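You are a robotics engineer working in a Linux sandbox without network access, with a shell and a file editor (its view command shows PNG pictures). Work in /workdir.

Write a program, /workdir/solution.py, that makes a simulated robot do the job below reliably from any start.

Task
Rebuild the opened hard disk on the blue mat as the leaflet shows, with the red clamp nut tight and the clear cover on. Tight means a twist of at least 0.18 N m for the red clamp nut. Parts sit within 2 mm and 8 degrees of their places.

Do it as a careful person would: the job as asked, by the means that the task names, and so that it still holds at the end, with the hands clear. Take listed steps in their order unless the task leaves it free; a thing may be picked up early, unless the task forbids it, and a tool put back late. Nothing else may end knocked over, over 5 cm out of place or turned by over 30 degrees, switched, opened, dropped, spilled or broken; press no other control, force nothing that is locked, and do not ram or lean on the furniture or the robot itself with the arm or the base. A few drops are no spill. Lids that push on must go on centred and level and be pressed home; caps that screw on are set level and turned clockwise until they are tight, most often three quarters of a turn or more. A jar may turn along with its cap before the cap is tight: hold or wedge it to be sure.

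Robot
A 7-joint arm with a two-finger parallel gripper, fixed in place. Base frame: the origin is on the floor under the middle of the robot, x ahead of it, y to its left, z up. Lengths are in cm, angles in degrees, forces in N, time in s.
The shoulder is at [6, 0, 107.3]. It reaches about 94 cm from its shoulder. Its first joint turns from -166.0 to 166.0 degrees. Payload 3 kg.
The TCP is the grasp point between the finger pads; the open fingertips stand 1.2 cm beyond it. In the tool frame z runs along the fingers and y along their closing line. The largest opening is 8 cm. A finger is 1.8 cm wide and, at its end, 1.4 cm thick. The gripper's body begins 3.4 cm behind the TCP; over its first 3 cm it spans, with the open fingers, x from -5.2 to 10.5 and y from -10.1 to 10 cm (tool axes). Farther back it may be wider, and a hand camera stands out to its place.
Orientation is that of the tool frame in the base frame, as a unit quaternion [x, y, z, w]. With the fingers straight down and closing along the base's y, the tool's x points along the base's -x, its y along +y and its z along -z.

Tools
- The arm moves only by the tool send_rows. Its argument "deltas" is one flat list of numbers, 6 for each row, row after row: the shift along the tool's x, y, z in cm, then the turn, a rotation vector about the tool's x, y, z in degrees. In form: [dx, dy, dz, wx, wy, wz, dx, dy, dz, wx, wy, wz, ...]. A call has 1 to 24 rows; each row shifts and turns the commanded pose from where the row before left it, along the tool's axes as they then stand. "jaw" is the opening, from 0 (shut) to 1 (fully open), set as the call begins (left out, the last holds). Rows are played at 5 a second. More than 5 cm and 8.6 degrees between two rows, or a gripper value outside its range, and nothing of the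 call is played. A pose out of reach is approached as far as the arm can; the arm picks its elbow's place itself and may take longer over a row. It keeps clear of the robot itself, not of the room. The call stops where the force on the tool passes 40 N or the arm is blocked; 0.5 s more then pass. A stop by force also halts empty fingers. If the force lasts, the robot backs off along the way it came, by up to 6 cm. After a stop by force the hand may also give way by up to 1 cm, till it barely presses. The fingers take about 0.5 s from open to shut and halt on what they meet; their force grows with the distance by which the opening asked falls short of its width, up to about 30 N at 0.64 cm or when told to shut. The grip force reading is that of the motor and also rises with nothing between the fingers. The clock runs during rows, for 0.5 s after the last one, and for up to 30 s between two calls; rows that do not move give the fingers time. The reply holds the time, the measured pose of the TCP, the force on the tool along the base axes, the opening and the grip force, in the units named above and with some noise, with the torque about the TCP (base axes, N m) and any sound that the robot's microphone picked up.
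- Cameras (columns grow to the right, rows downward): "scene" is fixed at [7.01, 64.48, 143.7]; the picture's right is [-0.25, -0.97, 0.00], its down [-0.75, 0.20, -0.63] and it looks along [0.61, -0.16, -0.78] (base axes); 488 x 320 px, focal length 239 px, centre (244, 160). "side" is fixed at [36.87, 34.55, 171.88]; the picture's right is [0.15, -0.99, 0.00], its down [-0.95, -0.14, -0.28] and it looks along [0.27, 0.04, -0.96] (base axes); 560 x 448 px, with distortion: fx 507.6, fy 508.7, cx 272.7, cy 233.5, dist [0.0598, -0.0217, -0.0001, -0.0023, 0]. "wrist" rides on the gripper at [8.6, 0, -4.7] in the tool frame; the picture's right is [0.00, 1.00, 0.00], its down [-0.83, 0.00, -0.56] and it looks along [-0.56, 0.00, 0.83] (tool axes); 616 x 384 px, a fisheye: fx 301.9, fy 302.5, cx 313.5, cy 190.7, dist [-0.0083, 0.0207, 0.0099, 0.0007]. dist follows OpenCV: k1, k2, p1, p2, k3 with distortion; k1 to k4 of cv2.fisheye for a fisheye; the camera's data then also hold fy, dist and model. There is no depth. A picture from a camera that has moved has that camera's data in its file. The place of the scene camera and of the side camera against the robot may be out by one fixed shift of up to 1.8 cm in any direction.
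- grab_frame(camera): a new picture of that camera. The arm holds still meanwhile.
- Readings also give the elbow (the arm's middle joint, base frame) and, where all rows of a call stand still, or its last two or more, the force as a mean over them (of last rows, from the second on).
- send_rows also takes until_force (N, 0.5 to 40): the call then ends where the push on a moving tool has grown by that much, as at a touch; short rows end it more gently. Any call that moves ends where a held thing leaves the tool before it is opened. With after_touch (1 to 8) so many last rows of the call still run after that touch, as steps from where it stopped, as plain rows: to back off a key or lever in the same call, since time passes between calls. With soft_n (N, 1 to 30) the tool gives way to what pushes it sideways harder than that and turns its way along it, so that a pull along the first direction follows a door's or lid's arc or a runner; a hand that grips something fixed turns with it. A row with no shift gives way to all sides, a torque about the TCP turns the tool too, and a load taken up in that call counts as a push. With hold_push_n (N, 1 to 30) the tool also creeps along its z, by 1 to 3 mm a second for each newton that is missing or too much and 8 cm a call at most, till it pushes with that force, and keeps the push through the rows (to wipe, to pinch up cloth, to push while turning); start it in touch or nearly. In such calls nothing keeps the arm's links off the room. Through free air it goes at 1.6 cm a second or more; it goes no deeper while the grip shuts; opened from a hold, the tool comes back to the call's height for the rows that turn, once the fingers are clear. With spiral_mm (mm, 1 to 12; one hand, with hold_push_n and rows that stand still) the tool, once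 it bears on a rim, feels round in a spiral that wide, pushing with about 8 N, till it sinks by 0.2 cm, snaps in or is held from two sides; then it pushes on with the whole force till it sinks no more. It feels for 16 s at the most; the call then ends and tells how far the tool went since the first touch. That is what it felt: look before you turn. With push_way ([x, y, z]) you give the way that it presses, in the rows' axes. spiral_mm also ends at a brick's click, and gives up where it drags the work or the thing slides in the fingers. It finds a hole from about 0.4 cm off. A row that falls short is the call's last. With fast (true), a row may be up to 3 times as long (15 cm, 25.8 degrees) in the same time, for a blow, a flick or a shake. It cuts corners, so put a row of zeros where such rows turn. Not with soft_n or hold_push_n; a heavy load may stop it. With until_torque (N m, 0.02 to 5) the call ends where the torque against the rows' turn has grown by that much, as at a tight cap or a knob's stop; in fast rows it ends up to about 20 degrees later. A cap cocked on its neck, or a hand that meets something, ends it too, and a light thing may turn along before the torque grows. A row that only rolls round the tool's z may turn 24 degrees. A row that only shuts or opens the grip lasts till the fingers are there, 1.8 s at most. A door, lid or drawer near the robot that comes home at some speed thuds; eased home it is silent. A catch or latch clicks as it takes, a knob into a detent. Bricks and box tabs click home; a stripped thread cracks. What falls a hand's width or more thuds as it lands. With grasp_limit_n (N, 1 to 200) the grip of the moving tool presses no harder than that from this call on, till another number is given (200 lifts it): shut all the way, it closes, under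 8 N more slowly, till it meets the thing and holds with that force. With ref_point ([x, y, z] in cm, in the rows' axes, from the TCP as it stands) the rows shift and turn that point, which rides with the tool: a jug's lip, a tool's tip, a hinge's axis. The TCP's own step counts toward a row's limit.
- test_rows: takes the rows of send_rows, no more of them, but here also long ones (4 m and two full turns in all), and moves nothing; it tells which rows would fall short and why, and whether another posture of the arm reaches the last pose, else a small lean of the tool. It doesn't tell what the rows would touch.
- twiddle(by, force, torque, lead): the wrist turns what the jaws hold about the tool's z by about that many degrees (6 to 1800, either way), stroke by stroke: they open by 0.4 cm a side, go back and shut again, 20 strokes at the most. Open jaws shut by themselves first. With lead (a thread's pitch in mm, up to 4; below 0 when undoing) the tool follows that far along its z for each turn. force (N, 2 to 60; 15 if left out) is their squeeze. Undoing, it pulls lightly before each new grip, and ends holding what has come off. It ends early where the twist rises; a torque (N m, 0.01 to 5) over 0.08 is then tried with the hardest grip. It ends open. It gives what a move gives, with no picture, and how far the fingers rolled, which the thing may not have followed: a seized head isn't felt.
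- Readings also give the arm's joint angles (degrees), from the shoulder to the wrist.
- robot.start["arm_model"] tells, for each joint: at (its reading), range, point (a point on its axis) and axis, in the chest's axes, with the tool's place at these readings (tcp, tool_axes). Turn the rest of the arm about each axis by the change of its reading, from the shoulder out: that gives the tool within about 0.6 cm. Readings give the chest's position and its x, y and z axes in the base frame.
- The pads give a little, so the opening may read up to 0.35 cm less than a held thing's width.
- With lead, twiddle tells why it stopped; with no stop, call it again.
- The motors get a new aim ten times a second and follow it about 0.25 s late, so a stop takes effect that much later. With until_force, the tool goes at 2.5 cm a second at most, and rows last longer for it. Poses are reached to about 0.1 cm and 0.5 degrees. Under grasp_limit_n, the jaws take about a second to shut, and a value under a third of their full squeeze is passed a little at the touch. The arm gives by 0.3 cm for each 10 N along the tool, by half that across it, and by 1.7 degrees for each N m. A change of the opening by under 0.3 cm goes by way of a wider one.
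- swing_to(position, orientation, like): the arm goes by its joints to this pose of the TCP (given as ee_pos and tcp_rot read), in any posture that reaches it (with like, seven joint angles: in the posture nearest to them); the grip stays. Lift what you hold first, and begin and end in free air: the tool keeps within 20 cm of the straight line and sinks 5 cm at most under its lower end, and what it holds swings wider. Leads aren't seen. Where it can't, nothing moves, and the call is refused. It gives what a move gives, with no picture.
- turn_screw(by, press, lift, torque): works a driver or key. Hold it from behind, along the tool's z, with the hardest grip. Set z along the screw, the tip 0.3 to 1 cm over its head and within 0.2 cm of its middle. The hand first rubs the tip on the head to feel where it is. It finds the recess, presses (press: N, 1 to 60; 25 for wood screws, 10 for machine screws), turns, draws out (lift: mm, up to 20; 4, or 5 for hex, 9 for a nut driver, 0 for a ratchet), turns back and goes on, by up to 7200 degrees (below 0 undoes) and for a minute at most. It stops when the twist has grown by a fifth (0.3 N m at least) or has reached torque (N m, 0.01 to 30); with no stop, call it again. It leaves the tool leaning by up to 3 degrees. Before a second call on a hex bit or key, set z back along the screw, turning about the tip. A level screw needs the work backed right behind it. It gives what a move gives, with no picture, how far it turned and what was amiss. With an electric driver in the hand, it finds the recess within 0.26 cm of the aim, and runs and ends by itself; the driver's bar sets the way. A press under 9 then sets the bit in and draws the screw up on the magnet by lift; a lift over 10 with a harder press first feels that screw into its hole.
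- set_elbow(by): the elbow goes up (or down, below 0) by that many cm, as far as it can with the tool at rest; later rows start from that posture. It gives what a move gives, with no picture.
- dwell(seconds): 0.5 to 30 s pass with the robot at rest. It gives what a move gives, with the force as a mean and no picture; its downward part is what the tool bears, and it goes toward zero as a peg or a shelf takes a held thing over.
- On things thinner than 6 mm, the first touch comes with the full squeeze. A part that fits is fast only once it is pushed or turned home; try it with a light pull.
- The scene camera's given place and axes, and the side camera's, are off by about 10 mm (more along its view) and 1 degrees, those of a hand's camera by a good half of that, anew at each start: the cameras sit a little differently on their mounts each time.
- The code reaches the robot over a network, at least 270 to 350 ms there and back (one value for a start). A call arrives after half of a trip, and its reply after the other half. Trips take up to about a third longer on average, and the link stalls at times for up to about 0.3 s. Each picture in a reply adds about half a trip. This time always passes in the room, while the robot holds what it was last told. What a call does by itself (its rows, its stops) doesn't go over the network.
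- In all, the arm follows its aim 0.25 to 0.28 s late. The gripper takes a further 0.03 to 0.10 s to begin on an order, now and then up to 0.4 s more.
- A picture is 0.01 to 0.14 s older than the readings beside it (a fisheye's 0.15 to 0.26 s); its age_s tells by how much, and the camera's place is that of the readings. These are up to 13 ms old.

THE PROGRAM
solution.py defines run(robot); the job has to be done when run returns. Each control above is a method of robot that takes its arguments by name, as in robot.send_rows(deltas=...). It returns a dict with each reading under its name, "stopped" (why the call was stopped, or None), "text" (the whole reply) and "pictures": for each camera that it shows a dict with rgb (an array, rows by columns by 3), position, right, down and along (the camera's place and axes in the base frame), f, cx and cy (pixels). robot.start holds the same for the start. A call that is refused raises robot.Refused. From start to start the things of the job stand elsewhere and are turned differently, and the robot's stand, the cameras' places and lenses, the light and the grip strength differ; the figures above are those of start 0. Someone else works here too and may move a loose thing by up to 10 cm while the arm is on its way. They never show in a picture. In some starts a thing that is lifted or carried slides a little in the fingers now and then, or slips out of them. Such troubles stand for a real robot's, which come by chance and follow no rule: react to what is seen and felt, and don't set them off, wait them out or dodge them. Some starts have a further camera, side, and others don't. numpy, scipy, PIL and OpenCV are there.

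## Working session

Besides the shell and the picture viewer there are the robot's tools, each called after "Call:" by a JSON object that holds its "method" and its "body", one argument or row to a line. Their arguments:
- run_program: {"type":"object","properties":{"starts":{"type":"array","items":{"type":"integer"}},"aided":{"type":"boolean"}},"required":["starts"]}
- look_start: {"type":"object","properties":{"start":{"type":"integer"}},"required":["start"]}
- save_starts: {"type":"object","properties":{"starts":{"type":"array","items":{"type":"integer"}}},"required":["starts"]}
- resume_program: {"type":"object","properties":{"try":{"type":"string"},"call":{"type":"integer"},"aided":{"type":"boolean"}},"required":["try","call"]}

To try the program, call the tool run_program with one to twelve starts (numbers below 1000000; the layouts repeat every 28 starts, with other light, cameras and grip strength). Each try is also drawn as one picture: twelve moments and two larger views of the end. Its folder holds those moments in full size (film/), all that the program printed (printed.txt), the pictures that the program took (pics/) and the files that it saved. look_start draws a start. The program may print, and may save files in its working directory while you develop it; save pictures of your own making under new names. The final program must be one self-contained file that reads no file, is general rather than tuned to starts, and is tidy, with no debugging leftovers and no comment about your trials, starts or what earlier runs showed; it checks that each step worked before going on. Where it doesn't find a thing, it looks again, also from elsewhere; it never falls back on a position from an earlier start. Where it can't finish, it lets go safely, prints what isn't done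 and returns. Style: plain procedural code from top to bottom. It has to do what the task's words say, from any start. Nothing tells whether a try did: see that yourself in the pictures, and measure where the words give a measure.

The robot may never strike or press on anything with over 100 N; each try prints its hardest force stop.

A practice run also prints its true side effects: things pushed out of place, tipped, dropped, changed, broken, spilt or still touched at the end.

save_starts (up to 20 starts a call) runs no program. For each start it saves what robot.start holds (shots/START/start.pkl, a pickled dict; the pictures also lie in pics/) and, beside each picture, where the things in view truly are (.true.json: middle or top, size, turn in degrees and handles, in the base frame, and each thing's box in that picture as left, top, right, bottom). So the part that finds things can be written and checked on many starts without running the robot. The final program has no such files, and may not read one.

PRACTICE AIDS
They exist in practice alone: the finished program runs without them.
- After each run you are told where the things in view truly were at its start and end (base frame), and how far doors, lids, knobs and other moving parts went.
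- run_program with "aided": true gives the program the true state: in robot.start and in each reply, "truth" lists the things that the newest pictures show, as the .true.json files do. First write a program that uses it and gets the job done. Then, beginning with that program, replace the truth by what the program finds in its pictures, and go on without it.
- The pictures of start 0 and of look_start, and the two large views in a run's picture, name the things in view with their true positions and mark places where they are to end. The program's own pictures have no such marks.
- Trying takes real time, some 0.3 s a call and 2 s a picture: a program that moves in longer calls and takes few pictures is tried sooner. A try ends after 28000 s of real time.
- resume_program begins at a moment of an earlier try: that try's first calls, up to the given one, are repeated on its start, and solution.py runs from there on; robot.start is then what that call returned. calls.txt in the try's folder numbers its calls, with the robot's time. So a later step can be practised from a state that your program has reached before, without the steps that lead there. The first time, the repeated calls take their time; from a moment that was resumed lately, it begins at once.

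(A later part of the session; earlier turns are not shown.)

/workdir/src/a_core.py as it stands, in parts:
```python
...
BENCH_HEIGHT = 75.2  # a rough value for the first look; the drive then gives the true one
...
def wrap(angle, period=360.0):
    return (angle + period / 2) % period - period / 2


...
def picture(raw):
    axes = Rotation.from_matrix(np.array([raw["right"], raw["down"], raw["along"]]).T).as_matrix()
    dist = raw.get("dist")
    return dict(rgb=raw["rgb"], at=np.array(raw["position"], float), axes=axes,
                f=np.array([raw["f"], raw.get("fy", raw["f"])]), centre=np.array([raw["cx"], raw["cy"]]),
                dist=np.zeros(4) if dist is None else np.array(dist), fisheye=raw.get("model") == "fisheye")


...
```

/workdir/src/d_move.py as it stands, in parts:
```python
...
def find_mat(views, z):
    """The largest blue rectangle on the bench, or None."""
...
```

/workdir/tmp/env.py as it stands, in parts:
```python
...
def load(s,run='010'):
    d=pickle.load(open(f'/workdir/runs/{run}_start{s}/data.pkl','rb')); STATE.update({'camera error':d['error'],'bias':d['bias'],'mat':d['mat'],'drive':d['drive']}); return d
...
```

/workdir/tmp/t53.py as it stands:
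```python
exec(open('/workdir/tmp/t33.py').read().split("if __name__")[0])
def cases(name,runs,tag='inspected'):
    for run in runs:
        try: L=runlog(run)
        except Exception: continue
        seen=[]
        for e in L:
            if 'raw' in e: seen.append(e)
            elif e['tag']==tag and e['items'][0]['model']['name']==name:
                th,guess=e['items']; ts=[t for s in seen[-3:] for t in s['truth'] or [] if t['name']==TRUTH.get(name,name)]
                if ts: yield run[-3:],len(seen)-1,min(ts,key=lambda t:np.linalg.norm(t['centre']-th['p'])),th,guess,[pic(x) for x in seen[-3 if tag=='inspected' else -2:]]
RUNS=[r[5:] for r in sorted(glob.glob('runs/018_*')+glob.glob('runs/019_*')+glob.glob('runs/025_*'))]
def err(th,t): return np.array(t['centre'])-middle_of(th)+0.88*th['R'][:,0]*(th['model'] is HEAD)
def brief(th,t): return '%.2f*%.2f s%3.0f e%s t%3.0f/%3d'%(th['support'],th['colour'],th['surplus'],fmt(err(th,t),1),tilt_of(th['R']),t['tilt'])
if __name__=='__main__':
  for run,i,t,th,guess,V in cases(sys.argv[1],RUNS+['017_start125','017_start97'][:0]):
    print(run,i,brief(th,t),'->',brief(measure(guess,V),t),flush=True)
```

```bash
    return (np.linalg.norm(shift[:2]) < 0.17 and abs(shift[2]) < (0.36 if model is NUT else 0.17) and tilt_of(turn) < 4
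            and (not model["period"] or abs(wrap(bearing(turn[:, 0]), model["period"])) < 6)
            and thing["support"] > (0.28 if model is COVER else 0.35) and thing["colour"] > 0.4)


def choose(model):
    """The loose part of this kind to go on with: one that was handled, else one in the drive, else the nearest."""
    def rank(thing):
        return not thing.get("handled"), not is_in_drive(thing), np.linalg.norm(thing["p"] - SHOULDER)

    return min((thing for thing in STATE["loose"] if thing["model"] is model), key=rank, default=None)


def inspect(robot, guess, seat):
    """Look closely where a part should be; return it as measured, or None, and the views."""
    model, target = guess["model"], middle_of(guess)
    distance = 17 if model is COVER else 13.5
    views = look(robot, target, 2, distance)
    if np.linalg.norm(guess["p"] - seat["p"]) < 0.1:
        thing = refine(guess, views)
        log("seated", thing, guess)
        if sits_at(thing, seat) and thing["support"] > 0.6:
            return thing, views
    views += look(robot, target, 1, distance, earlier=views)
    thing = measure(guess, views, True)
    log("inspected", thing, guess)
    if (model is RAMP or model is FILTER) and tilt_of(thing["R"]) > 45 and thing["colour"] > 0.7:
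        views += look(robot, middle_of(thing), 4, distance, 20, apart=60)
        thing = measure(thing, views, True)
        log("all round", thing, guess)
    return (thing if is_sure(thing) and is_new(thing, surroundings(guess)) else None), views


def locate(robot, guess, seat):
    """Measure a part where it is expected; if it is not there, search the mat again, each time from elsewhere."""
    near = middle_of(guess) if guess else None
    for shift in (0, 3, -3, None):
        views = []
        if guess:
            thing, views = inspect(robot, guess, seat)
            forget(guess)
            if thing:
                STATE["loose"].append(dict(thing, handled=guess.get("handled")))
                return STATE["loose"][-1]
        if shift is not None:
            close = [] if near is None else look(robot, near, 3, 18 + shift, 8, apart=50)
            spot_parts(survey(robot, shift) + close + (views if shift else []), near)
            log("searched", len(STATE["loose"]) + len(STATE["fitted"]))
            guess = choose(seat["model"])
    return None


def set_aside(robot, guess, seat):
    """Move a part that is in the way to a free spot; False if it cannot be gripped."""
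    seat = dict(seat, model=guess["model"])
    thing = locate(robot, guess, seat)
    if thing and np.linalg.norm(thing["p"] - guess["p"]) < 3:
        plan = plan_moving(thing, False)
        if not plan:
            return False
        carry(robot, thing, plan)
        locate(robot, STATE["loose"][-1], seat)
    return True


def clear_drive(robot, seat):
    """Take out what lies in the drive before its turn and tell whether the drive is clear."""
    for _ in range(6):
        strays = [thing for thing in STATE["loose"] if thing["model"] is not seat["model"] and is_in_drive(thing)]
        if not strays:
            return True
        if not set_aside(robot, strays[0], seat):
            break
    return False


def tighten(robot, nut):
    """Screw the nut down and tell whether the twist rose to the torque asked for."""
    p = np.r_[STATE["spindle"][:2], nut["p"][2] + 1.2]
    R = attitude(bearing(p - SHOULDER) + 45)
    travel(robot, p + 2.5 * UP, R, jaw=4 / 8)
    if not move(robot, p + 0.2 * UP, R, step=0.5, until_force=6):
        rise(robot, 2)
        return False
    settle(robot, p, R, 0.05)
    for torque in (0.3, 0.3, 0.24):
        reply = note(robot.twiddle(by=900, force=25, torque=torque, lead=2))
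        STATE["aim"] = STATE["p"], STATE["R"]
        log("twiddle", STATE["p"] - p)
        if "stopped:" in reply["text"]:
            break
    rise(robot, 2)
    return "rose to the torque" in reply["text"]


def fit_part(robot, seat):
    """Work on one part until it is seen on its seat, and the nut is also tight and seen to have gone down."""
    model, tight = seat["model"], False
    for _ in range(12):
        if not clear_drive(robot, seat):
            return False
        thing = locate(robot, choose(model), seat)
        if thing is None:
            return False
        if sits_at(thing, seat):
            if model is not NUT or (tight and thing["p"][2] < seat["p"][2] - 0.17):
                forget(thing)
                STATE["fitted"].append(dict(seat, p=np.r_[seat["p"][:2], thing["p"][2]]) if model is NUT else seat)
                return True
            tight = tighten(robot, thing)
            expect(thing, seat)
            continue
        fallen = tilt_of(thing["R"]) > 45
        plan = plan_fitting(thing, seat) or (fallen and plan_moving(thing, True)) or plan_moving(thing, False)
        if plan:
            carry(robot, thing, plan)
            continue
        log("no plan")
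        obstacle = find_obstacle(thing)
        if not obstacle or not set_aside(robot, obstacle, seat):
            return False
    return False


# ---------- The job ----------

def find_workplace(robot):
    """Find the mat, the drive and the parts; tell whether the drive was found."""
    pictures = list(robot.start["pictures"].values())
    for turn in (30, -60, 90, None):
        STATE["mat"] = find_mat([picture(raw) for raw in pictures], BENCH_HEIGHT)
        if STATE["mat"]:
            break
        if turn is None:
            return False
        move(robot, np.r_[STATE["p"][:2], BENCH_HEIGHT + 35])
        move(robot, SHOULDER + turned(turn * UP) @ (STATE["p"] - SHOULDER), turned(turn * UP) @ STATE["R"], still=2)
        pictures += [robot.grab_frame(camera=camera)["pictures"][camera] for camera in ("scene", "wrist")]
    for shift in (0, 3, -3):
        STATE["drive"], views = calibrate(robot, survey(robot, shift))
        if STATE["drive"]:
            height = STATE["drive"]["p"][2]
            STATE["spindle"] = in_drive(HUB, SPINDLE_TOP)
            STATE["mat"] = find_mat(views[:6], height) or dict(STATE["mat"], p=np.r_[STATE["mat"]["p"][:2], height])
            STATE["boards"] = find_boards(views)
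            spot_parts(views)
            log("found", len(STATE["loose"]))
            return True
    return False


def let_go(robot):
    """Set down whatever is still in the fingers and lift the hand clear."""
    STATE["aim"] = STATE["p"], STATE["R"]
    if STATE["reply"]["finger_gap"] > 0.5 and STATE["reply"]["grip_force"] > 8:
        rise(robot, STATE["mat"]["p"][2] - STATE["p"][2], until_force=4)
        set_jaw(robot, min(STATE["reply"]["finger_gap"] + 1, 8))
    rise(robot, 10, 2)


def run(robot):
    STATE.clear()
    STATE.update({"bias": np.zeros(3), "camera error": np.zeros(6), "gain": np.ones(3, np.float32),
                  "loose": [], "fitted": [], "failed": []})
    note(robot.start)
    STATE["aim"] = STATE["p"], STATE["R"]
    try:
        if find_workplace(robot):
            for step in STEPS:
                STATE["step"] = step[0]["name"]
                if not fit_part(robot, seat_for(*step)):
                    break
        else:
            print("The drive on the blue mat was not found.")
    except robot.Refused as refusal:
        print("The robot refused a call:", refusal)
    let_go(robot)
    left = [model["name"] for model, *_ in STEPS[len(STATE["fitted"]):]]
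    print("Not fitted: " + ", ".join(left) if left else "All parts are fitted, the nut is tight and the cover is on.")
E
sed -i "s/for f in ('a_core','b_see','c_models')/for f in ('a_core','b_models','c_see')/" tmp/env.py
cat > final.sh <<'E'
#!/bin/sh
cd /workdir; cat src/[a-p]_*.py | grep -v '^ *log(' | grep -v 'STATE\["step"\]' > solution.py; python3 -c "import ast;ast.parse(open('/workdir/solution.py').read())" && wc -l solution.py && md5sum solution.py
E
chmod +x final.sh; ./final.sh; awk 'length>130 {print FILENAME": "FNR": "length}' solution.py
cat > tmp/cmp.py <<'E'
import ast,glob,difflib,sys
def funcs(d):
    src=''.join(open(f).read() for f in sorted(glob.glob(d+'/[a-p]_*.py'))); out={}
    for n in ast.parse(src).body:
        if isinstance(n,ast.FunctionDef):
            if ast.get_docstring(n): n.body=n.body[1:]
            out[n.name]=ast.unparse(n)
    return out,src
a,sa=funcs(sys.argv[1]); b,sb=funcs('src')
print('gone',set(a)-set(b),'new',set(b)-set(a)); print('changed',[k for k in a if k in b and a[k]!=b[k]])
import numpy as np
A={};B={}; exec(sa,A); exec(sb,B)
def same(x,y):
    if isinstance(x,dict): return all(same(x[k],y[k]) for k in x)
    if isinstance(x,(list,tuple)): return len(x)==len(y) and all(same(p,q) for p,q in zip(x,y))
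    return np.array_equal(x,y)
print('constants differ',[k for k in A if k.isupper() and (k not in B or not same(A[k],B[k]))])
for m,n in zip(A['PARTS'],B['PARTS']): assert m.get('doubt',0.36)==n['doubt'] and len(m.get('twins',[]))==len(n['twins'])
# unused / undefined names
import builtins,symtable
t=ast.parse(open('solution.py').read()); used={n.id for n in ast.walk(t) if isinstance(n,ast.Name) and isinstance(n.ctx,ast.Load)}
print('unused',[k for k in B if not k.startswith('__') and k not in used])
def walk(s):
    for y in s.get_symbols():
        if y.is_global() and y.is_referenced() and y.get_name() not in B and not hasattr(builtins,y.get_name()): print('undefined',s.get_name(),y.get_name())
        if s.get_type()=='function' and y.is_local() and y.get_name() in B: print('shadows',s.get_name(),y.get_name())
        if s.get_type()=='function' and y.is_local() and not y.is_referenced() and y.get_name() not in ('_','.0') and not any(y.get_name() in c.get_frees() for c in s.get_children() if c.get_type()=='function'): print('unused local',s.get_name(),y.get_name())
    for c in s.get_children(): walk(c)
walk(symtable.symtable(open('solution.py').read(),'s','exec'))
E
python3 tmp/cmp.py tmp/src_034
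```

```text
1537 solution.py
34f7f8390d42e2427243e013c88e82a1  solution.py
gone {'replace'} new {'forget', 'expect', 'in_drive'}
changed ['develop', 'rounded', 'in_sight', 'edge_hits', 'fit', 'search', 'glide', 'change_posture', 'look', 'survey', 'calibrate', 'levelled', 'measure', 'is_sure', 'gaps', 'grips', 'handlings', 'plan_moving', 'seat_for', 'imprint', 'slide_down', 'carry', 'choose', 'locate', 'tighten', 'fit_part', 'find_workplace', 'run']
constants differ ['WARMER']
unused ['run']
undefined top pitch
undefined top roll
undefined top edge
undefined top side
undefined top u
undefined top v
undefined top turn
undefined top height
undefined top x
undefined top angle
undefined top z
undefined top facing
undefined top hub
undefined top arm
undefined top coil
undefined top y
undefined top low
undefined top zone
undefined top slope
unused local leans directions
unused local develop gap
unused local develop side
unused local circle x
unused local circle y
unused local face z
unused local face outside
unused local face facing
unused local swung shift
unused local long_sides rims
unused local flanks corners
unused local patch z
unused local patch colour
unused local patch facing
unused local walls levels
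unused local walls colour
unused local misfit p1
unused local misfit R1
unused local fingers narrow
unused local fingers wide
unused local look apart
unused local look rays
unused local survey outward
unused local survey attitudes
unused local misfit points
unused local surroundings thing
unused local measure slopes
unused local measure best
unused local measure twin
unused local spot_parts least
unused local resting_poses landing
unused local plan_moving later
unused local forget thing
```

```bash
cd /workdir; cat > tmp/t67.py <<'E'
exec(open('/workdir/tmp/env.py').read())
for f in sorted(glob.glob('shots/*/start.pkl'),key=lambda f:int(f.split('/')[1])):
    d=pickle.load(open(f,'rb')); P=d['pictures']
    a=find_mat([picture(r) for r in P.values()],BENCH_HEIGHT); b=find_mat([picture(r) for k,r in P.items() if k!='side'],BENCH_HEIGHT)
    print(f.split('/')[1],d['chest position'],a['p'][:2],'%.0f'%wrap(a['yaw']),np.array(a['size']),'| no side',b and (b['p'][:2]-a['p'][:2],round(wrap(b['yaw']-a['yaw'])),np.array(b['size'])))
E
python3 tmp/t67.py; (python3 tmp/t63.py found 034_start252 034_start260 034_start263 030_start237 030_start249 > tmp/o1.txt 2>&1 &  python3 tmp/t63.py searched 031_start251 031_start225 031_start244 > tmp/o2.txt 2>&1; wait); cat tmp/o1.txt tmp/o2.txt | cut -c1-220
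```

```text
0 [0.01, -0.01, 107.3] [60.33 41.95] -44 [68.49 43.21] | no side (array([0., 0.]), 0, array([68.49, 43.21]))
1 [-0.01, 0.01, 107.29] [56.63 37.87] -45 [65.41 41.72] | no side (array([ 0.12, -0.12]), 0, array([65.05, 41.72]))
2 [0.0, -0.01, 107.3] [59.38 31.37] -45 [66.47 44.9 ] | no side (array([-0.32, -0.19]), -1, array([65.78, 44.89]))
3 [-0.02, -0.01, 107.31] [52.38 42.13] -45 [66.11 41.72] | no side (array([0.37, 0.38]), 1, array([65.82, 40.85]))
4 [-0.0, -0.01, 107.3] [55.4  39.88] -46 [69.71 43.21] | no side (array([-0.62,  0.63]), 0, array([67.93, 43.21]))
5 [-0.0, 0.03, 107.3] [61.13 40.12] -45 [70.71 50.56] | no side (array([-0.75,  1.  ]), 0, array([68.24, 48.79]))
6 [0.01, -0.0, 107.29] [55.63 32.62] -45 [66.47 43.49] | no side (array([0.3 , 0.84]), 1, array([66.  , 41.39]))
7 [-0.02, -0.0, 107.31] [31.   65.75] 0 [66.  40.5] | no side (array([-0.25,  0.  ]), 0, array([65.5, 40.5]))
8 [0.02, 0.01, 107.3] [48.83 37.16] -45 [66.94 42.14] | no side (array([-0.09,  1.07]), 0, array([65.29, 40.75]))
9 [0.01, -0.0, 107.28] [43.25 56.75] 0 [67.5 41.5] | no side (array([0., 0.]), 0, array([67.5, 41.5]))
10 [0.0, -0.0, 107.3] [77.91 -7.35] -89 [65.68 43.55] | no side (array([ 0.34, -0.15]), -1, array([65. , 43.5]))
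11 [0.0, 0.01, 107.29] [53.87 39.36] -46 [69.71 43.48] | no side (array([0.41, 0.4 ]), 0, array([69.69, 41.81]))
12 [0.0, -0.0, 107.3] [41.13 44.87] -45 [67.53 41.01] | no side (array([ 0.38, -0.38]), 0, array([66.47, 41.01]))
13 [-0.0, 0.01, 107.29] [54.63 37.87] -45 [67.53 40.31] | no side (array([-1.25,  1.25]), 0, array([63.99, 40.31]))
14 [0.03, 0.01, 107.28] [63.63 39.87] -45 [68.24 45.25] | no side (array([0., 0.]), 0, array([68.24, 45.25]))
15 [-0.03, -0.01, 107.3] [58.13 27.62] -45 [66.47 40.66] | no side (array([ 0.48, -0.05]), 0, array([65.98, 39.62]))
16 [-0.0, -0.0, 107.3] [60.25 35.25] -45 [66.47 44.55] | no side (array([0.61, 0.55]), 1, array([66.78, 42.57]))
17 [0.0, -0.0, 107.31] [52.75 35.75] -45 [67.88 43.84] | no side (array([-0.25,  0.25]), 0, array([67.18, 43.84]))
18 [-0.02, 0.01, 107.3] [59.12 41.37] -45 [66.82 41.01] | no side (array([ 0.38, -0.12]), 0, array([66.11, 40.66]))
19 [0.01, -0.01, 107.31] [55.67 32.01] -46 [68.04 42.45] | no side (array([0.17, 0.16]), 0, array([68.01, 41.99]))
20 [-0.01, -0.0, 107.3] [63.5  37.75] -45 [66.39 41.11] | no side (array([-0.58,  0.59]), 0, array([64.72, 41.1 ]))
21 [0.02, 0.0, 107.28] [41.88 44.12] -45 [65.41 42.43] | no side (array([ 0.21, -0.66]), -1, array([64.4 , 42.03]))
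22 [-0.0, 0.0, 107.32] [56.75 49.5 ] -45 [72.48 48.44] | no side (array([ 0.12, -0.12]), 0, array([72.12, 48.44]))
23 [0.01, -0.01, 107.31] [67.   34.75] -45 [65.41 42.78] | no side (array([-0.88, -0.88]), 0, array([65.41, 40.31]))
24 [-0.0, -0.01, 107.29] [57.25 28.5 ] -45 [66.11 40.66] | no side (array([0., 0.]), 0, array([66.11, 40.66]))
25 [0.01, 0.01, 107.29] [66.28 37.63] -44 [67.37 43.89] | no side (array([0., 0.]), 0, array([67.37, 43.89]))
26 [0.02, -0.0, 107.29] [67.25 27.75] -45 [66.47 42.43] | no side (array([0., 0.]), 0, array([66.47, 42.43]))
27 [0.0, 0.0, 107.31] [64.  37.5] -45 [70.71 40.31] | no side (array([ 0.88, -0.87]), 0, array([68.24, 40.31]))
252 14 None was [12] 49s []
260 14 None was [12] 50s []
263 14 None was [12] 48s []
237 14 None was [12] 42s []
249 14 None was [12] 39s []
251 89 red clamp nut was [12] 7s []
251 110 silver yoke was [12] 8s []
225 30 orange ramp was [12] 15s []
225 47 orange ramp was [12] 12s []
225 140 head stack was [12] 10s []
225 165 blue yoke was [12] 10s []
225 196 white filter was [12] 9s []
244 31 orange ramp was [12] 52s []
244 152 silver yoke was [12] 65s []
244 193 white filter was [12] 10s []
```

```bash
cd /workdir; ./build.sh "src/x_debug.py src/x_drop.py"
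```

```text
1633 solution.py
```

Call:
{"method": "run_program", "body": {
  "starts": [280,283,285,287,292,293,302,306],
  "aided": true
}}

```text
start 280: the program ran to its end; ended at 1514 s after 609 calls; force stops 0; side effects: none; picture: runs/035_start280/film.png
truly, at the start (base frame, cm): platter middle [46.3, 65.2, 77.3], turned -43.0 degrees; spacer ring middle [59.2, 60.3, 77.2], turned -56.0 degrees; platter middle [39.8, 58.3, 77.3], turned -43.0 degrees; spacer ring middle [54.3, 57.1, 77.2], turned -56.0 degrees; platter middle [33.3, 51.4, 77.3], turned -43.0 degrees; orange head ramp middle [60.1, 34.9, 75.9], turned -79.0 degrees; silver magnet yoke middle [63.5, 24.5, 77.1], turned -47.0 degrees; head stack middle [54.0, 32.2, 75.9], turned -15.0 degrees; blue magnet yoke middle [66.3, 21.4, 76.9], turned -47.0 degrees; white air filter middle [74.1, 40.0, 76.0], turned -91.0 degrees; clear service cover middle [81.5, 32.6, 77.3], turned -129.0 degrees; red clamp nut middle [49.4, 53.8, 77.4], turned -56.0 degrees; parts board middle [67.4, 20.2, 76.4], turned -47.0 degrees; brass chip shield middle [86.4, 7.6, 76.9], turned -45.0 degrees; green bridge board middle [90.0, 11.1, 77.0], turned -45.0 degrees
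truly, at the end (base frame, cm): platter middle [59.3, 47.0, 77.8], turned -62.0 degrees; spacer ring middle [59.3, 47.0, 77.6], turned -19.0 degrees; platter middle [59.3, 47.0, 77.3], turned -55.0 degrees; spacer ring middle [59.3, 47.0, 77.0], turned -63.0 degrees; platter middle [59.3, 47.0, 76.8], turned -41.0 degrees; orange head ramp middle [57.4, 43.4, 77.0], turned -17.0 degrees; silver magnet yoke middle [68.0, 35.7, 75.8], turned 156.0 degrees; head stack middle [54.0, 32.2, 75.9], turned -15.0 degrees; blue magnet yoke middle [66.3, 21.4, 76.9], turned -47.0 degrees; white air filter middle [74.1, 40.0, 76.0], turned -91.0 degrees; clear service cover middle [81.5, 32.6, 77.3], turned -129.0 degrees; red clamp nut middle [59.3, 47.0, 78.3], turned 148.0 degrees; ring board middle [49.3, 48.6, 76.8], turned -5.0 degrees; platter board middle [39.8, 58.3, 76.4], turned -43.0 degrees; parts board middle [67.4, 20.2, 76.4], turned -47.0 degrees; leaflet middle [85.5, 63.9, 88.3], turned -41.0 degrees
Not fitted: silver yoke, head stack, blue yoke, white filter, clear cover
real 2210 clock 1513.7

start 283: the program ran to its end; ended at 1532 s after 692 calls; force stops 0; side effects: none; picture: runs/035_start283/film.png
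truly, at the start (base frame, cm): platter middle [38.6, 64.2, 77.3], turned -46.0 degrees; spacer ring middle [47.3, 55.5, 77.2], turned -53.0 degrees; platter middle [31.8, 57.5, 77.3], turned -46.0 degrees; spacer ring middle [42.6, 52.0, 77.2], turned -53.0 degrees; platter middle [25.0, 50.9, 77.3], turned -46.0 degrees; orange head ramp middle [36.0, 33.9, 75.9], turned -47.0 degrees; silver magnet yoke middle [49.5, 32.3, 77.1], turned -49.0 degrees; head stack middle [61.7, 41.5, 77.5], turned -22.0 degrees; blue magnet yoke middle [52.2, 29.1, 76.9], turned -49.0 degrees; white air filter middle [63.8, 33.4, 76.0], turned 81.0 degrees; clear service cover middle [78.6, 29.4, 77.3], turned -64.0 degrees; red clamp nut middle [37.9, 48.5, 77.4], turned -53.0 degrees; parts board middle [53.2, 27.8, 76.4], turned -49.0 degrees; ring board middle [42.6, 52.0, 76.2], turned -53.0 degrees; platter board middle [31.8, 57.5, 76.4], turned -46.0 degrees
truly, at the end (base frame, cm): platter middle [52.3, 47.1, 77.8], turned -174.0 degrees; spacer ring middle [52.2, 47.0, 77.6], turned -120.0 degrees; platter middle [52.2, 47.0, 77.3], turned -85.0 degrees; spacer ring middle [52.2, 47.0, 77.0], turned -68.0 degrees; platter middle [52.2, 47.0, 76.8], turned -69.0 degrees; orange head ramp middle [50.4, 43.5, 77.0], turned -17.0 degrees; silver magnet yoke middle [56.9, 41.5, 76.8], turned 164.0 degrees; head stack middle [54.2, 42.3, 77.3], turned -17.0 degrees; blue magnet yoke middle [57.0, 41.5, 77.4], turned -17.0 degrees; white air filter middle [59.4, 44.3, 77.1], turned 135.0 degrees; clear service cover middle [54.1, 44.9, 79.0], turned 135.0 degrees; red clamp nut middle [52.3, 47.0, 78.3], turned -164.0 degrees; ring board middle [42.6, 52.0, 76.2], turned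 -53.0 degrees; parts board middle [52.9, 28.2, 76.4], turned -49.0 degrees; leaflet middle [70.9, 70.1, 88.3], turned -40.0 degrees; platter board middle [31.8, 57.5, 76.4], turned -46.0 degrees
All parts are fitted, the nut is tight and the cover is on.
real 2059 clock 1531.6

start 285: the program ran to its end; ended at 1642 s after 717 calls; force stops 1, the hardest at 40 N; side effects: none; picture: runs/035_start285/film.png
truly, at the start (base frame, cm): platter middle [46.8, 58.4, 77.3], turned -43.0 degrees; spacer ring middle [52.7, 50.4, 77.2], turned -31.0 degrees; platter middle [40.3, 51.5, 77.3], turned -43.0 degrees; spacer ring middle [49.7, 45.3, 77.2], turned -31.0 degrees; platter middle [33.8, 44.6, 77.3], turned -43.0 degrees; orange head ramp middle [55.4, 33.0, 75.9], turned -55.0 degrees; silver magnet yoke middle [62.7, 22.5, 77.1], turned -54.0 degrees; head stack middle [66.7, 5.7, 75.9], turned -91.0 degrees; blue magnet yoke middle [65.2, 19.1, 76.9], turned -54.0 degrees; white air filter middle [51.0, 32.8, 76.0], turned 148.0 degrees; clear service cover middle [77.5, 28.5, 77.3], turned 43.0 degrees; red clamp nut middle [46.7, 40.3, 77.4], turned -31.0 degrees; parts board middle [66.2, 17.7, 76.4], turned -54.0 degrees; ring board middle [49.7, 45.3, 76.2], turned -31.0 degrees; platter board middle [40.3, 51.5, 76.4], turned -43.0 degrees
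truly, at the end (base frame, cm): platter middle [59.3, 40.0, 77.8], turned 51.0 degrees; spacer ring middle [59.3, 39.9, 77.6], turned -24.0 degrees; platter middle [59.3, 39.9, 77.3], turned -54.0 degrees; spacer ring middle [59.3, 39.9, 77.0], turned -38.0 degrees; platter middle [59.4, 40.0, 76.8], turned -53.0 degrees; orange head ramp middle [57.4, 36.4, 77.0], turned -17.0 degrees; silver magnet yoke middle [64.0, 34.4, 76.8], turned -17.0 degrees; head stack middle [61.2, 35.2, 77.3], turned -17.0 degrees; blue magnet yoke middle [64.1, 34.4, 77.4], turned 163.0 degrees; white air filter middle [63.5, 38.3, 77.1], turned 87.0 degrees; clear service cover middle [77.6, 28.5, 77.3], turned 42.0 degrees; red clamp nut middle [59.3, 40.0, 78.3], turned -104.0 degrees; ring board middle [49.7, 45.3, 76.2], turned -31.0 degrees; parts board middle [66.2, 17.7, 76.4], turned -54.0 degrees; leaflet middle [84.1, 61.4, 88.3], turned -47.0 degrees; platter board middle [40.3, 51.5, 76.4], turned -43.0 degrees
Not fitted: white filter, clear cover
real 2229 clock 1642.0

start 287: the program ran to its end; ended at 2080 s after 896 calls; force stops 2, the hardest at 40 N; side effects: none; picture: runs/035_start287/film.png
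truly, at the start (base frame, cm): platter middle [6.6, 78.9, 77.3], turned 3.0 degrees; spacer ring middle [17.2, 69.9, 77.2], turned 16.0 degrees; platter middle [7.1, 69.5, 77.3], turned 3.0 degrees; spacer ring middle [18.8, 64.2, 77.2], turned 16.0 degrees; platter middle [7.7, 60.0, 77.3], turned 3.0 degrees; orange head ramp middle [36.1, 59.9, 75.9], turned 63.0 degrees; silver magnet yoke middle [46.7, 56.9, 77.1], turned 3.0 degrees; head stack middle [59.3, 55.3, 76.5], turned -125.0 degrees; blue magnet yoke middle [50.9, 57.1, 76.9], turned 3.0 degrees; white air filter middle [29.4, 61.7, 76.0], turned 41.0 degrees; clear service cover middle [52.7, 71.2, 77.3], turned -174.0 degrees; red clamp nut middle [20.4, 58.6, 77.4], turned 16.0 degrees
truly, at the end (base frame, cm): platter middle [28.7, 70.2, 77.8], turned -137.0 degrees; spacer ring middle [28.8, 70.2, 77.6], turned -153.0 degrees; platter middle [28.8, 70.2, 77.3], turned 6.0 degrees; spacer ring middle [28.7, 70.2, 77.0], turned 8.0 degrees; platter middle [28.7, 70.2, 76.8], turned 7.0 degrees; orange head ramp middle [29.9, 66.3, 77.0], turned 28.0 degrees; silver magnet yoke middle [36.0, 69.6, 76.8], turned 28.0 degrees; head stack middle [30.2, 54.2, 75.9], turned -70.0 degrees; blue magnet yoke middle [50.9, 57.1, 76.9], turned 3.0 degrees; white air filter middle [29.4, 61.7, 76.0], turned 41.0 degrees; clear service cover middle [52.7, 71.2, 77.3], turned -174.0 degrees; red clamp nut middle [28.7, 70.2, 78.3], turned 157.0 degrees; ring board middle [18.8, 64.2, 76.2], turned 16.0 degrees; parts board middle [52.5, 57.2, 76.4], turned 3.0 degrees; platter board middle [7.1, 69.5, 76.4], turned 3.0 degrees; purple cache battery middle [-9.0, 56.5, 77.3], turned -12.0 degrees
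Not fitted: head stack, blue yoke, white filter, clear cover
real 2873 clock 2080.0

start 292: the program ran to its end; ended at 1167 s after 506 calls; force stops 0; side effects: none; picture: runs/035_start292/film.png
truly, at the start (base frame, cm): platter middle [29.8, 69.1, 77.3], turned -46.0 degrees; spacer ring middle [34.2, 61.1, 77.2], turned -45.0 degrees; platter middle [23.0, 62.5, 77.3], turned -46.0 degrees; spacer ring middle [30.1, 56.9, 77.2], turned -45.0 degrees; platter middle [16.2, 55.9, 77.3], turned -46.0 degrees; orange head ramp middle [31.7, 44.2, 75.9], turned -36.0 degrees; silver magnet yoke middle [45.8, 28.5, 77.1], turned -45.0 degrees; head stack middle [41.9, 23.5, 75.9], turned 135.0 degrees; blue magnet yoke middle [48.7, 25.5, 76.9], turned -45.0 degrees; white air filter middle [69.1, 39.9, 76.0], turned -84.0 degrees; clear service cover middle [59.6, 36.7, 77.3], turned 132.0 degrees; red clamp nut middle [25.9, 52.8, 77.4], turned -45.0 degrees; parts board middle [49.9, 24.4, 76.4], turned -45.0 degrees; ring board middle [30.1, 56.9, 76.2], turned -45.0 degrees; platter board middle [23.0, 62.5, 76.4], turned -46.0 degrees; leaflet middle [72.6, 63.0, 88.3], turned -45.0 degrees
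truly, at the end (base frame, cm): platter middle [41.7, 50.5, 77.8], turned -46.0 degrees; spacer ring middle [41.7, 50.6, 77.6], turned -53.0 degrees; platter middle [41.7, 50.6, 77.3], turned -73.0 degrees; spacer ring middle [41.7, 50.5, 77.0], turned -58.0 degrees; platter middle [41.7, 50.6, 76.8], turned -78.0 degrees; orange head ramp middle [39.7, 47.0, 77.0], turned -17.0 degrees; silver magnet yoke middle [32.8, 38.4, 75.7], turned 7.0 degrees; head stack middle [41.9, 23.5, 75.9], turned 135.0 degrees; blue magnet yoke middle [48.7, 25.5, 76.9], turned -45.0 degrees; white air filter middle [69.1, 39.9, 76.0], turned -84.0 degrees; clear service cover middle [59.6, 36.7, 77.3], turned 132.0 degrees; red clamp nut middle [41.6, 50.6, 78.3], turned -147.0 degrees; parts board middle [49.9, 24.4, 76.4], turned -45.0 degrees; ring board middle [30.1, 56.9, 76.2], turned -45.0 degrees; platter board middle [23.0, 62.5, 76.4], turned -46.0 degrees; purple cache battery middle [5.3, 67.5, 77.3], turned -57.0 degrees
Not fitted: silver yoke, head stack, blue yoke, white filter, clear cover
real 1576 clock 1166.7

start 293: the program ran to its end; ended at 1486 s after 733 calls; force stops 0; side effects: none; picture: runs/035_start293/film.png
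truly, at the start (base frame, cm): platter middle [43.7, 62.7, 77.3], turned -45.0 degrees; spacer ring middle [56.0, 58.3, 77.2], turned -41.0 degrees; platter middle [36.9, 56.0, 77.3], turned -45.0 degrees; spacer ring middle [52.2, 53.8, 77.2], turned -41.0 degrees; platter middle [30.2, 49.4, 77.3], turned -45.0 degrees; orange head ramp middle [51.2, 17.3, 75.9], turned 154.0 degrees; silver magnet yoke middle [56.0, 26.6, 77.1], turned -53.0 degrees; head stack middle [67.2, 35.0, 75.9], turned 51.0 degrees; blue magnet yoke middle [58.5, 23.2, 76.9], turned -53.0 degrees; white air filter middle [45.6, 34.8, 76.0], turned -109.0 degrees; clear service cover middle [79.8, 24.4, 77.3], turned 103.0 degrees; red clamp nut middle [48.3, 49.4, 77.4], turned -41.0 degrees; purple cache battery middle [19.4, 60.5, 77.3], turned -57.0 degrees; black fan middle [13.8, 66.1, 78.2], turned -35.0 degrees
truly, at the end (base frame, cm): platter middle [55.8, 43.5, 77.8], turned 177.0 degrees; spacer ring middle [55.8, 43.5, 77.6], turned -47.0 degrees; platter middle [55.8, 43.5, 77.3], turned -57.0 degrees; spacer ring middle [55.8, 43.5, 77.0], turned -78.0 degrees; platter middle [55.8, 43.5, 76.8], turned -61.0 degrees; orange head ramp middle [53.9, 39.9, 77.0], turned -17.0 degrees; silver magnet yoke middle [60.5, 37.9, 76.8], turned -17.0 degrees; head stack middle [57.7, 38.8, 77.3], turned -17.0 degrees; blue magnet yoke middle [60.5, 37.9, 77.4], turned 163.0 degrees; white air filter middle [62.9, 40.7, 77.1], turned 136.0 degrees; clear service cover middle [57.6, 41.4, 79.0], turned 135.0 degrees; red clamp nut middle [55.8, 43.5, 78.3], turned -65.0 degrees; ring board middle [52.2, 53.8, 76.2], turned -41.0 degrees; parts board middle [59.5, 21.9, 76.4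], turned -53.0 degrees; leaflet middle [79.4, 60.7, 88.3], turned -46.0 degrees; platter board middle [36.9, 56.0, 76.4], turned -45.0 degrees
All parts are fitted, the nut is tight and the cover is on.
real 1926 clock 1485.4

start 302: the program ran to its end; ended at 1290 s after 580 calls; force stops 0; side effects: none; picture: runs/035_start302/film.png
truly, at the start (base frame, cm): platter middle [44.6, 70.0, 77.3], turned -46.0 degrees; spacer ring middle [45.5, 53.6, 77.2], turned -61.0 degrees; platter middle [37.8, 63.4, 77.3], turned -46.0 degrees; spacer ring middle [40.4, 50.7, 77.2], turned -61.0 degrees; platter middle [31.0, 56.8, 77.3], turned -46.0 degrees; orange head ramp middle [54.9, 64.9, 75.9], turned -119.0 degrees; silver magnet yoke middle [59.4, 27.5, 77.1], turned -47.0 degrees; head stack middle [61.3, 13.5, 75.9], turned 118.0 degrees; blue magnet yoke middle [62.3, 24.4, 76.9], turned -47.0 degrees; white air filter middle [48.8, 40.2, 76.0], turned 98.0 degrees; clear service cover middle [77.0, 32.4, 77.3], turned -136.0 degrees; red clamp nut middle [35.3, 47.8, 77.4], turned -61.0 degrees; parts board middle [63.3, 23.2, 76.4], turned -47.0 degrees; ring board middle [40.4, 50.7, 76.2], turned -61.0 degrees; brass chip shield middle [82.9, 11.2, 76.9], turned -45.0 degrees
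truly, at the end (base frame, cm): platter middle [55.8, 50.6, 77.8], turned 29.0 degrees; spacer ring middle [55.8, 50.6, 77.6], turned 33.0 degrees; platter middle [55.8, 50.5, 77.3], turned -108.0 degrees; spacer ring middle [55.8, 50.6, 77.0], turned -76.0 degrees; platter middle [55.8, 50.6, 76.8], turned -66.0 degrees; orange head ramp middle [53.9, 47.0, 77.0], turned -16.0 degrees; silver magnet yoke middle [60.5, 45.0, 76.8], turned -17.0 degrees; head stack middle [41.1, 42.0, 75.9], turned -89.0 degrees; blue magnet yoke middle [62.3, 24.4, 76.9], turned -47.0 degrees; white air filter middle [48.8, 40.2, 76.0], turned 98.0 degrees; clear service cover middle [77.0, 32.4, 77.3], turned -136.0 degrees; red clamp nut middle [55.8, 50.6, 78.3], turned -175.0 degrees; ring board middle [40.4, 50.7, 76.2], turned -61.0 degrees; platter board middle [37.8, 63.4, 76.4], turned -46.0 degrees; parts board middle [63.3, 23.2, 76.4], turned -47.0 degrees; purple cache battery middle [19.4, 67.5, 77.3], turned -57.0 degrees
Not fitted: head stack, blue yoke, white filter, clear cover
real 1799 clock 1289.5

start 306: the program ran to its end; ended at 931 s after 420 calls; force stops 0; side effects: none; picture: runs/035_start306/film.png
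truly, at the start (base frame, cm): platter middle [54.1, 50.6, 77.3], turned -46.0 degrees; spacer ring middle [56.8, 38.0, 77.2], turned -41.0 degrees; platter middle [47.3, 44.0, 77.3], turned -46.0 degrees; spacer ring middle [52.9, 33.6, 77.2], turned -41.0 degrees; platter middle [40.5, 37.4, 77.3], turned -46.0 degrees; orange head ramp middle [70.9, 19.2, 75.9], turned -45.0 degrees; silver magnet yoke middle [69.6, 10.3, 77.1], turned -47.0 degrees; head stack middle [60.8, 11.6, 75.9], turned 45.0 degrees; blue magnet yoke middle [72.5, 7.2, 76.9], turned -47.0 degrees; white air filter middle [77.7, 34.5, 76.0], turned 6.0 degrees; clear service cover middle [86.8, 22.3, 77.3], turned 144.0 degrees; red clamp nut middle [49.0, 29.2, 77.4], turned -41.0 degrees; ring board middle [52.9, 33.6, 76.2], turned -41.0 degrees; platter board middle [47.3, 44.0, 76.4], turned -46.0 degrees; purple cache battery middle [30.1, 49.9, 77.3], turned -57.0 degrees
truly, at the end (base frame, cm): platter middle [66.4, 32.9, 77.8], turned -61.0 degrees; spacer ring middle [66.4, 32.8, 77.6], turned -50.0 degrees; platter middle [66.4, 32.9, 77.3], turned 31.0 degrees; spacer ring middle [66.4, 32.9, 77.0], turned -49.0 degrees; platter middle [66.4, 32.9, 76.8], turned -46.0 degrees; orange head ramp middle [64.5, 29.3, 77.0], turned -17.0 degrees; silver magnet yoke middle [71.1, 27.3, 76.8], turned -17.0 degrees; head stack middle [68.3, 28.2, 77.3], turned -16.0 degrees; blue magnet yoke middle [71.1, 27.3, 77.4], turned 163.0 degrees; white air filter middle [77.7, 35.3, 75.9], turned 51.0 degrees; clear service cover middle [86.8, 22.3, 77.3], turned 144.0 degrees; red clamp nut middle [66.4, 32.9, 78.3], turned -65.0 degrees; leaflet middle [89.7, 54.9, 88.3], turned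 -47.0 degrees; ring board middle [52.9, 33.6, 76.2], turned -41.0 degrees; parts board middle [73.6, 6.1, 76.4], turned -47.0 degrees; platter board middle [47.3, 44.0, 76.4], turned -46.0 degrees
Not fitted: white filter, clear cover
real 1270 clock 930.4
```

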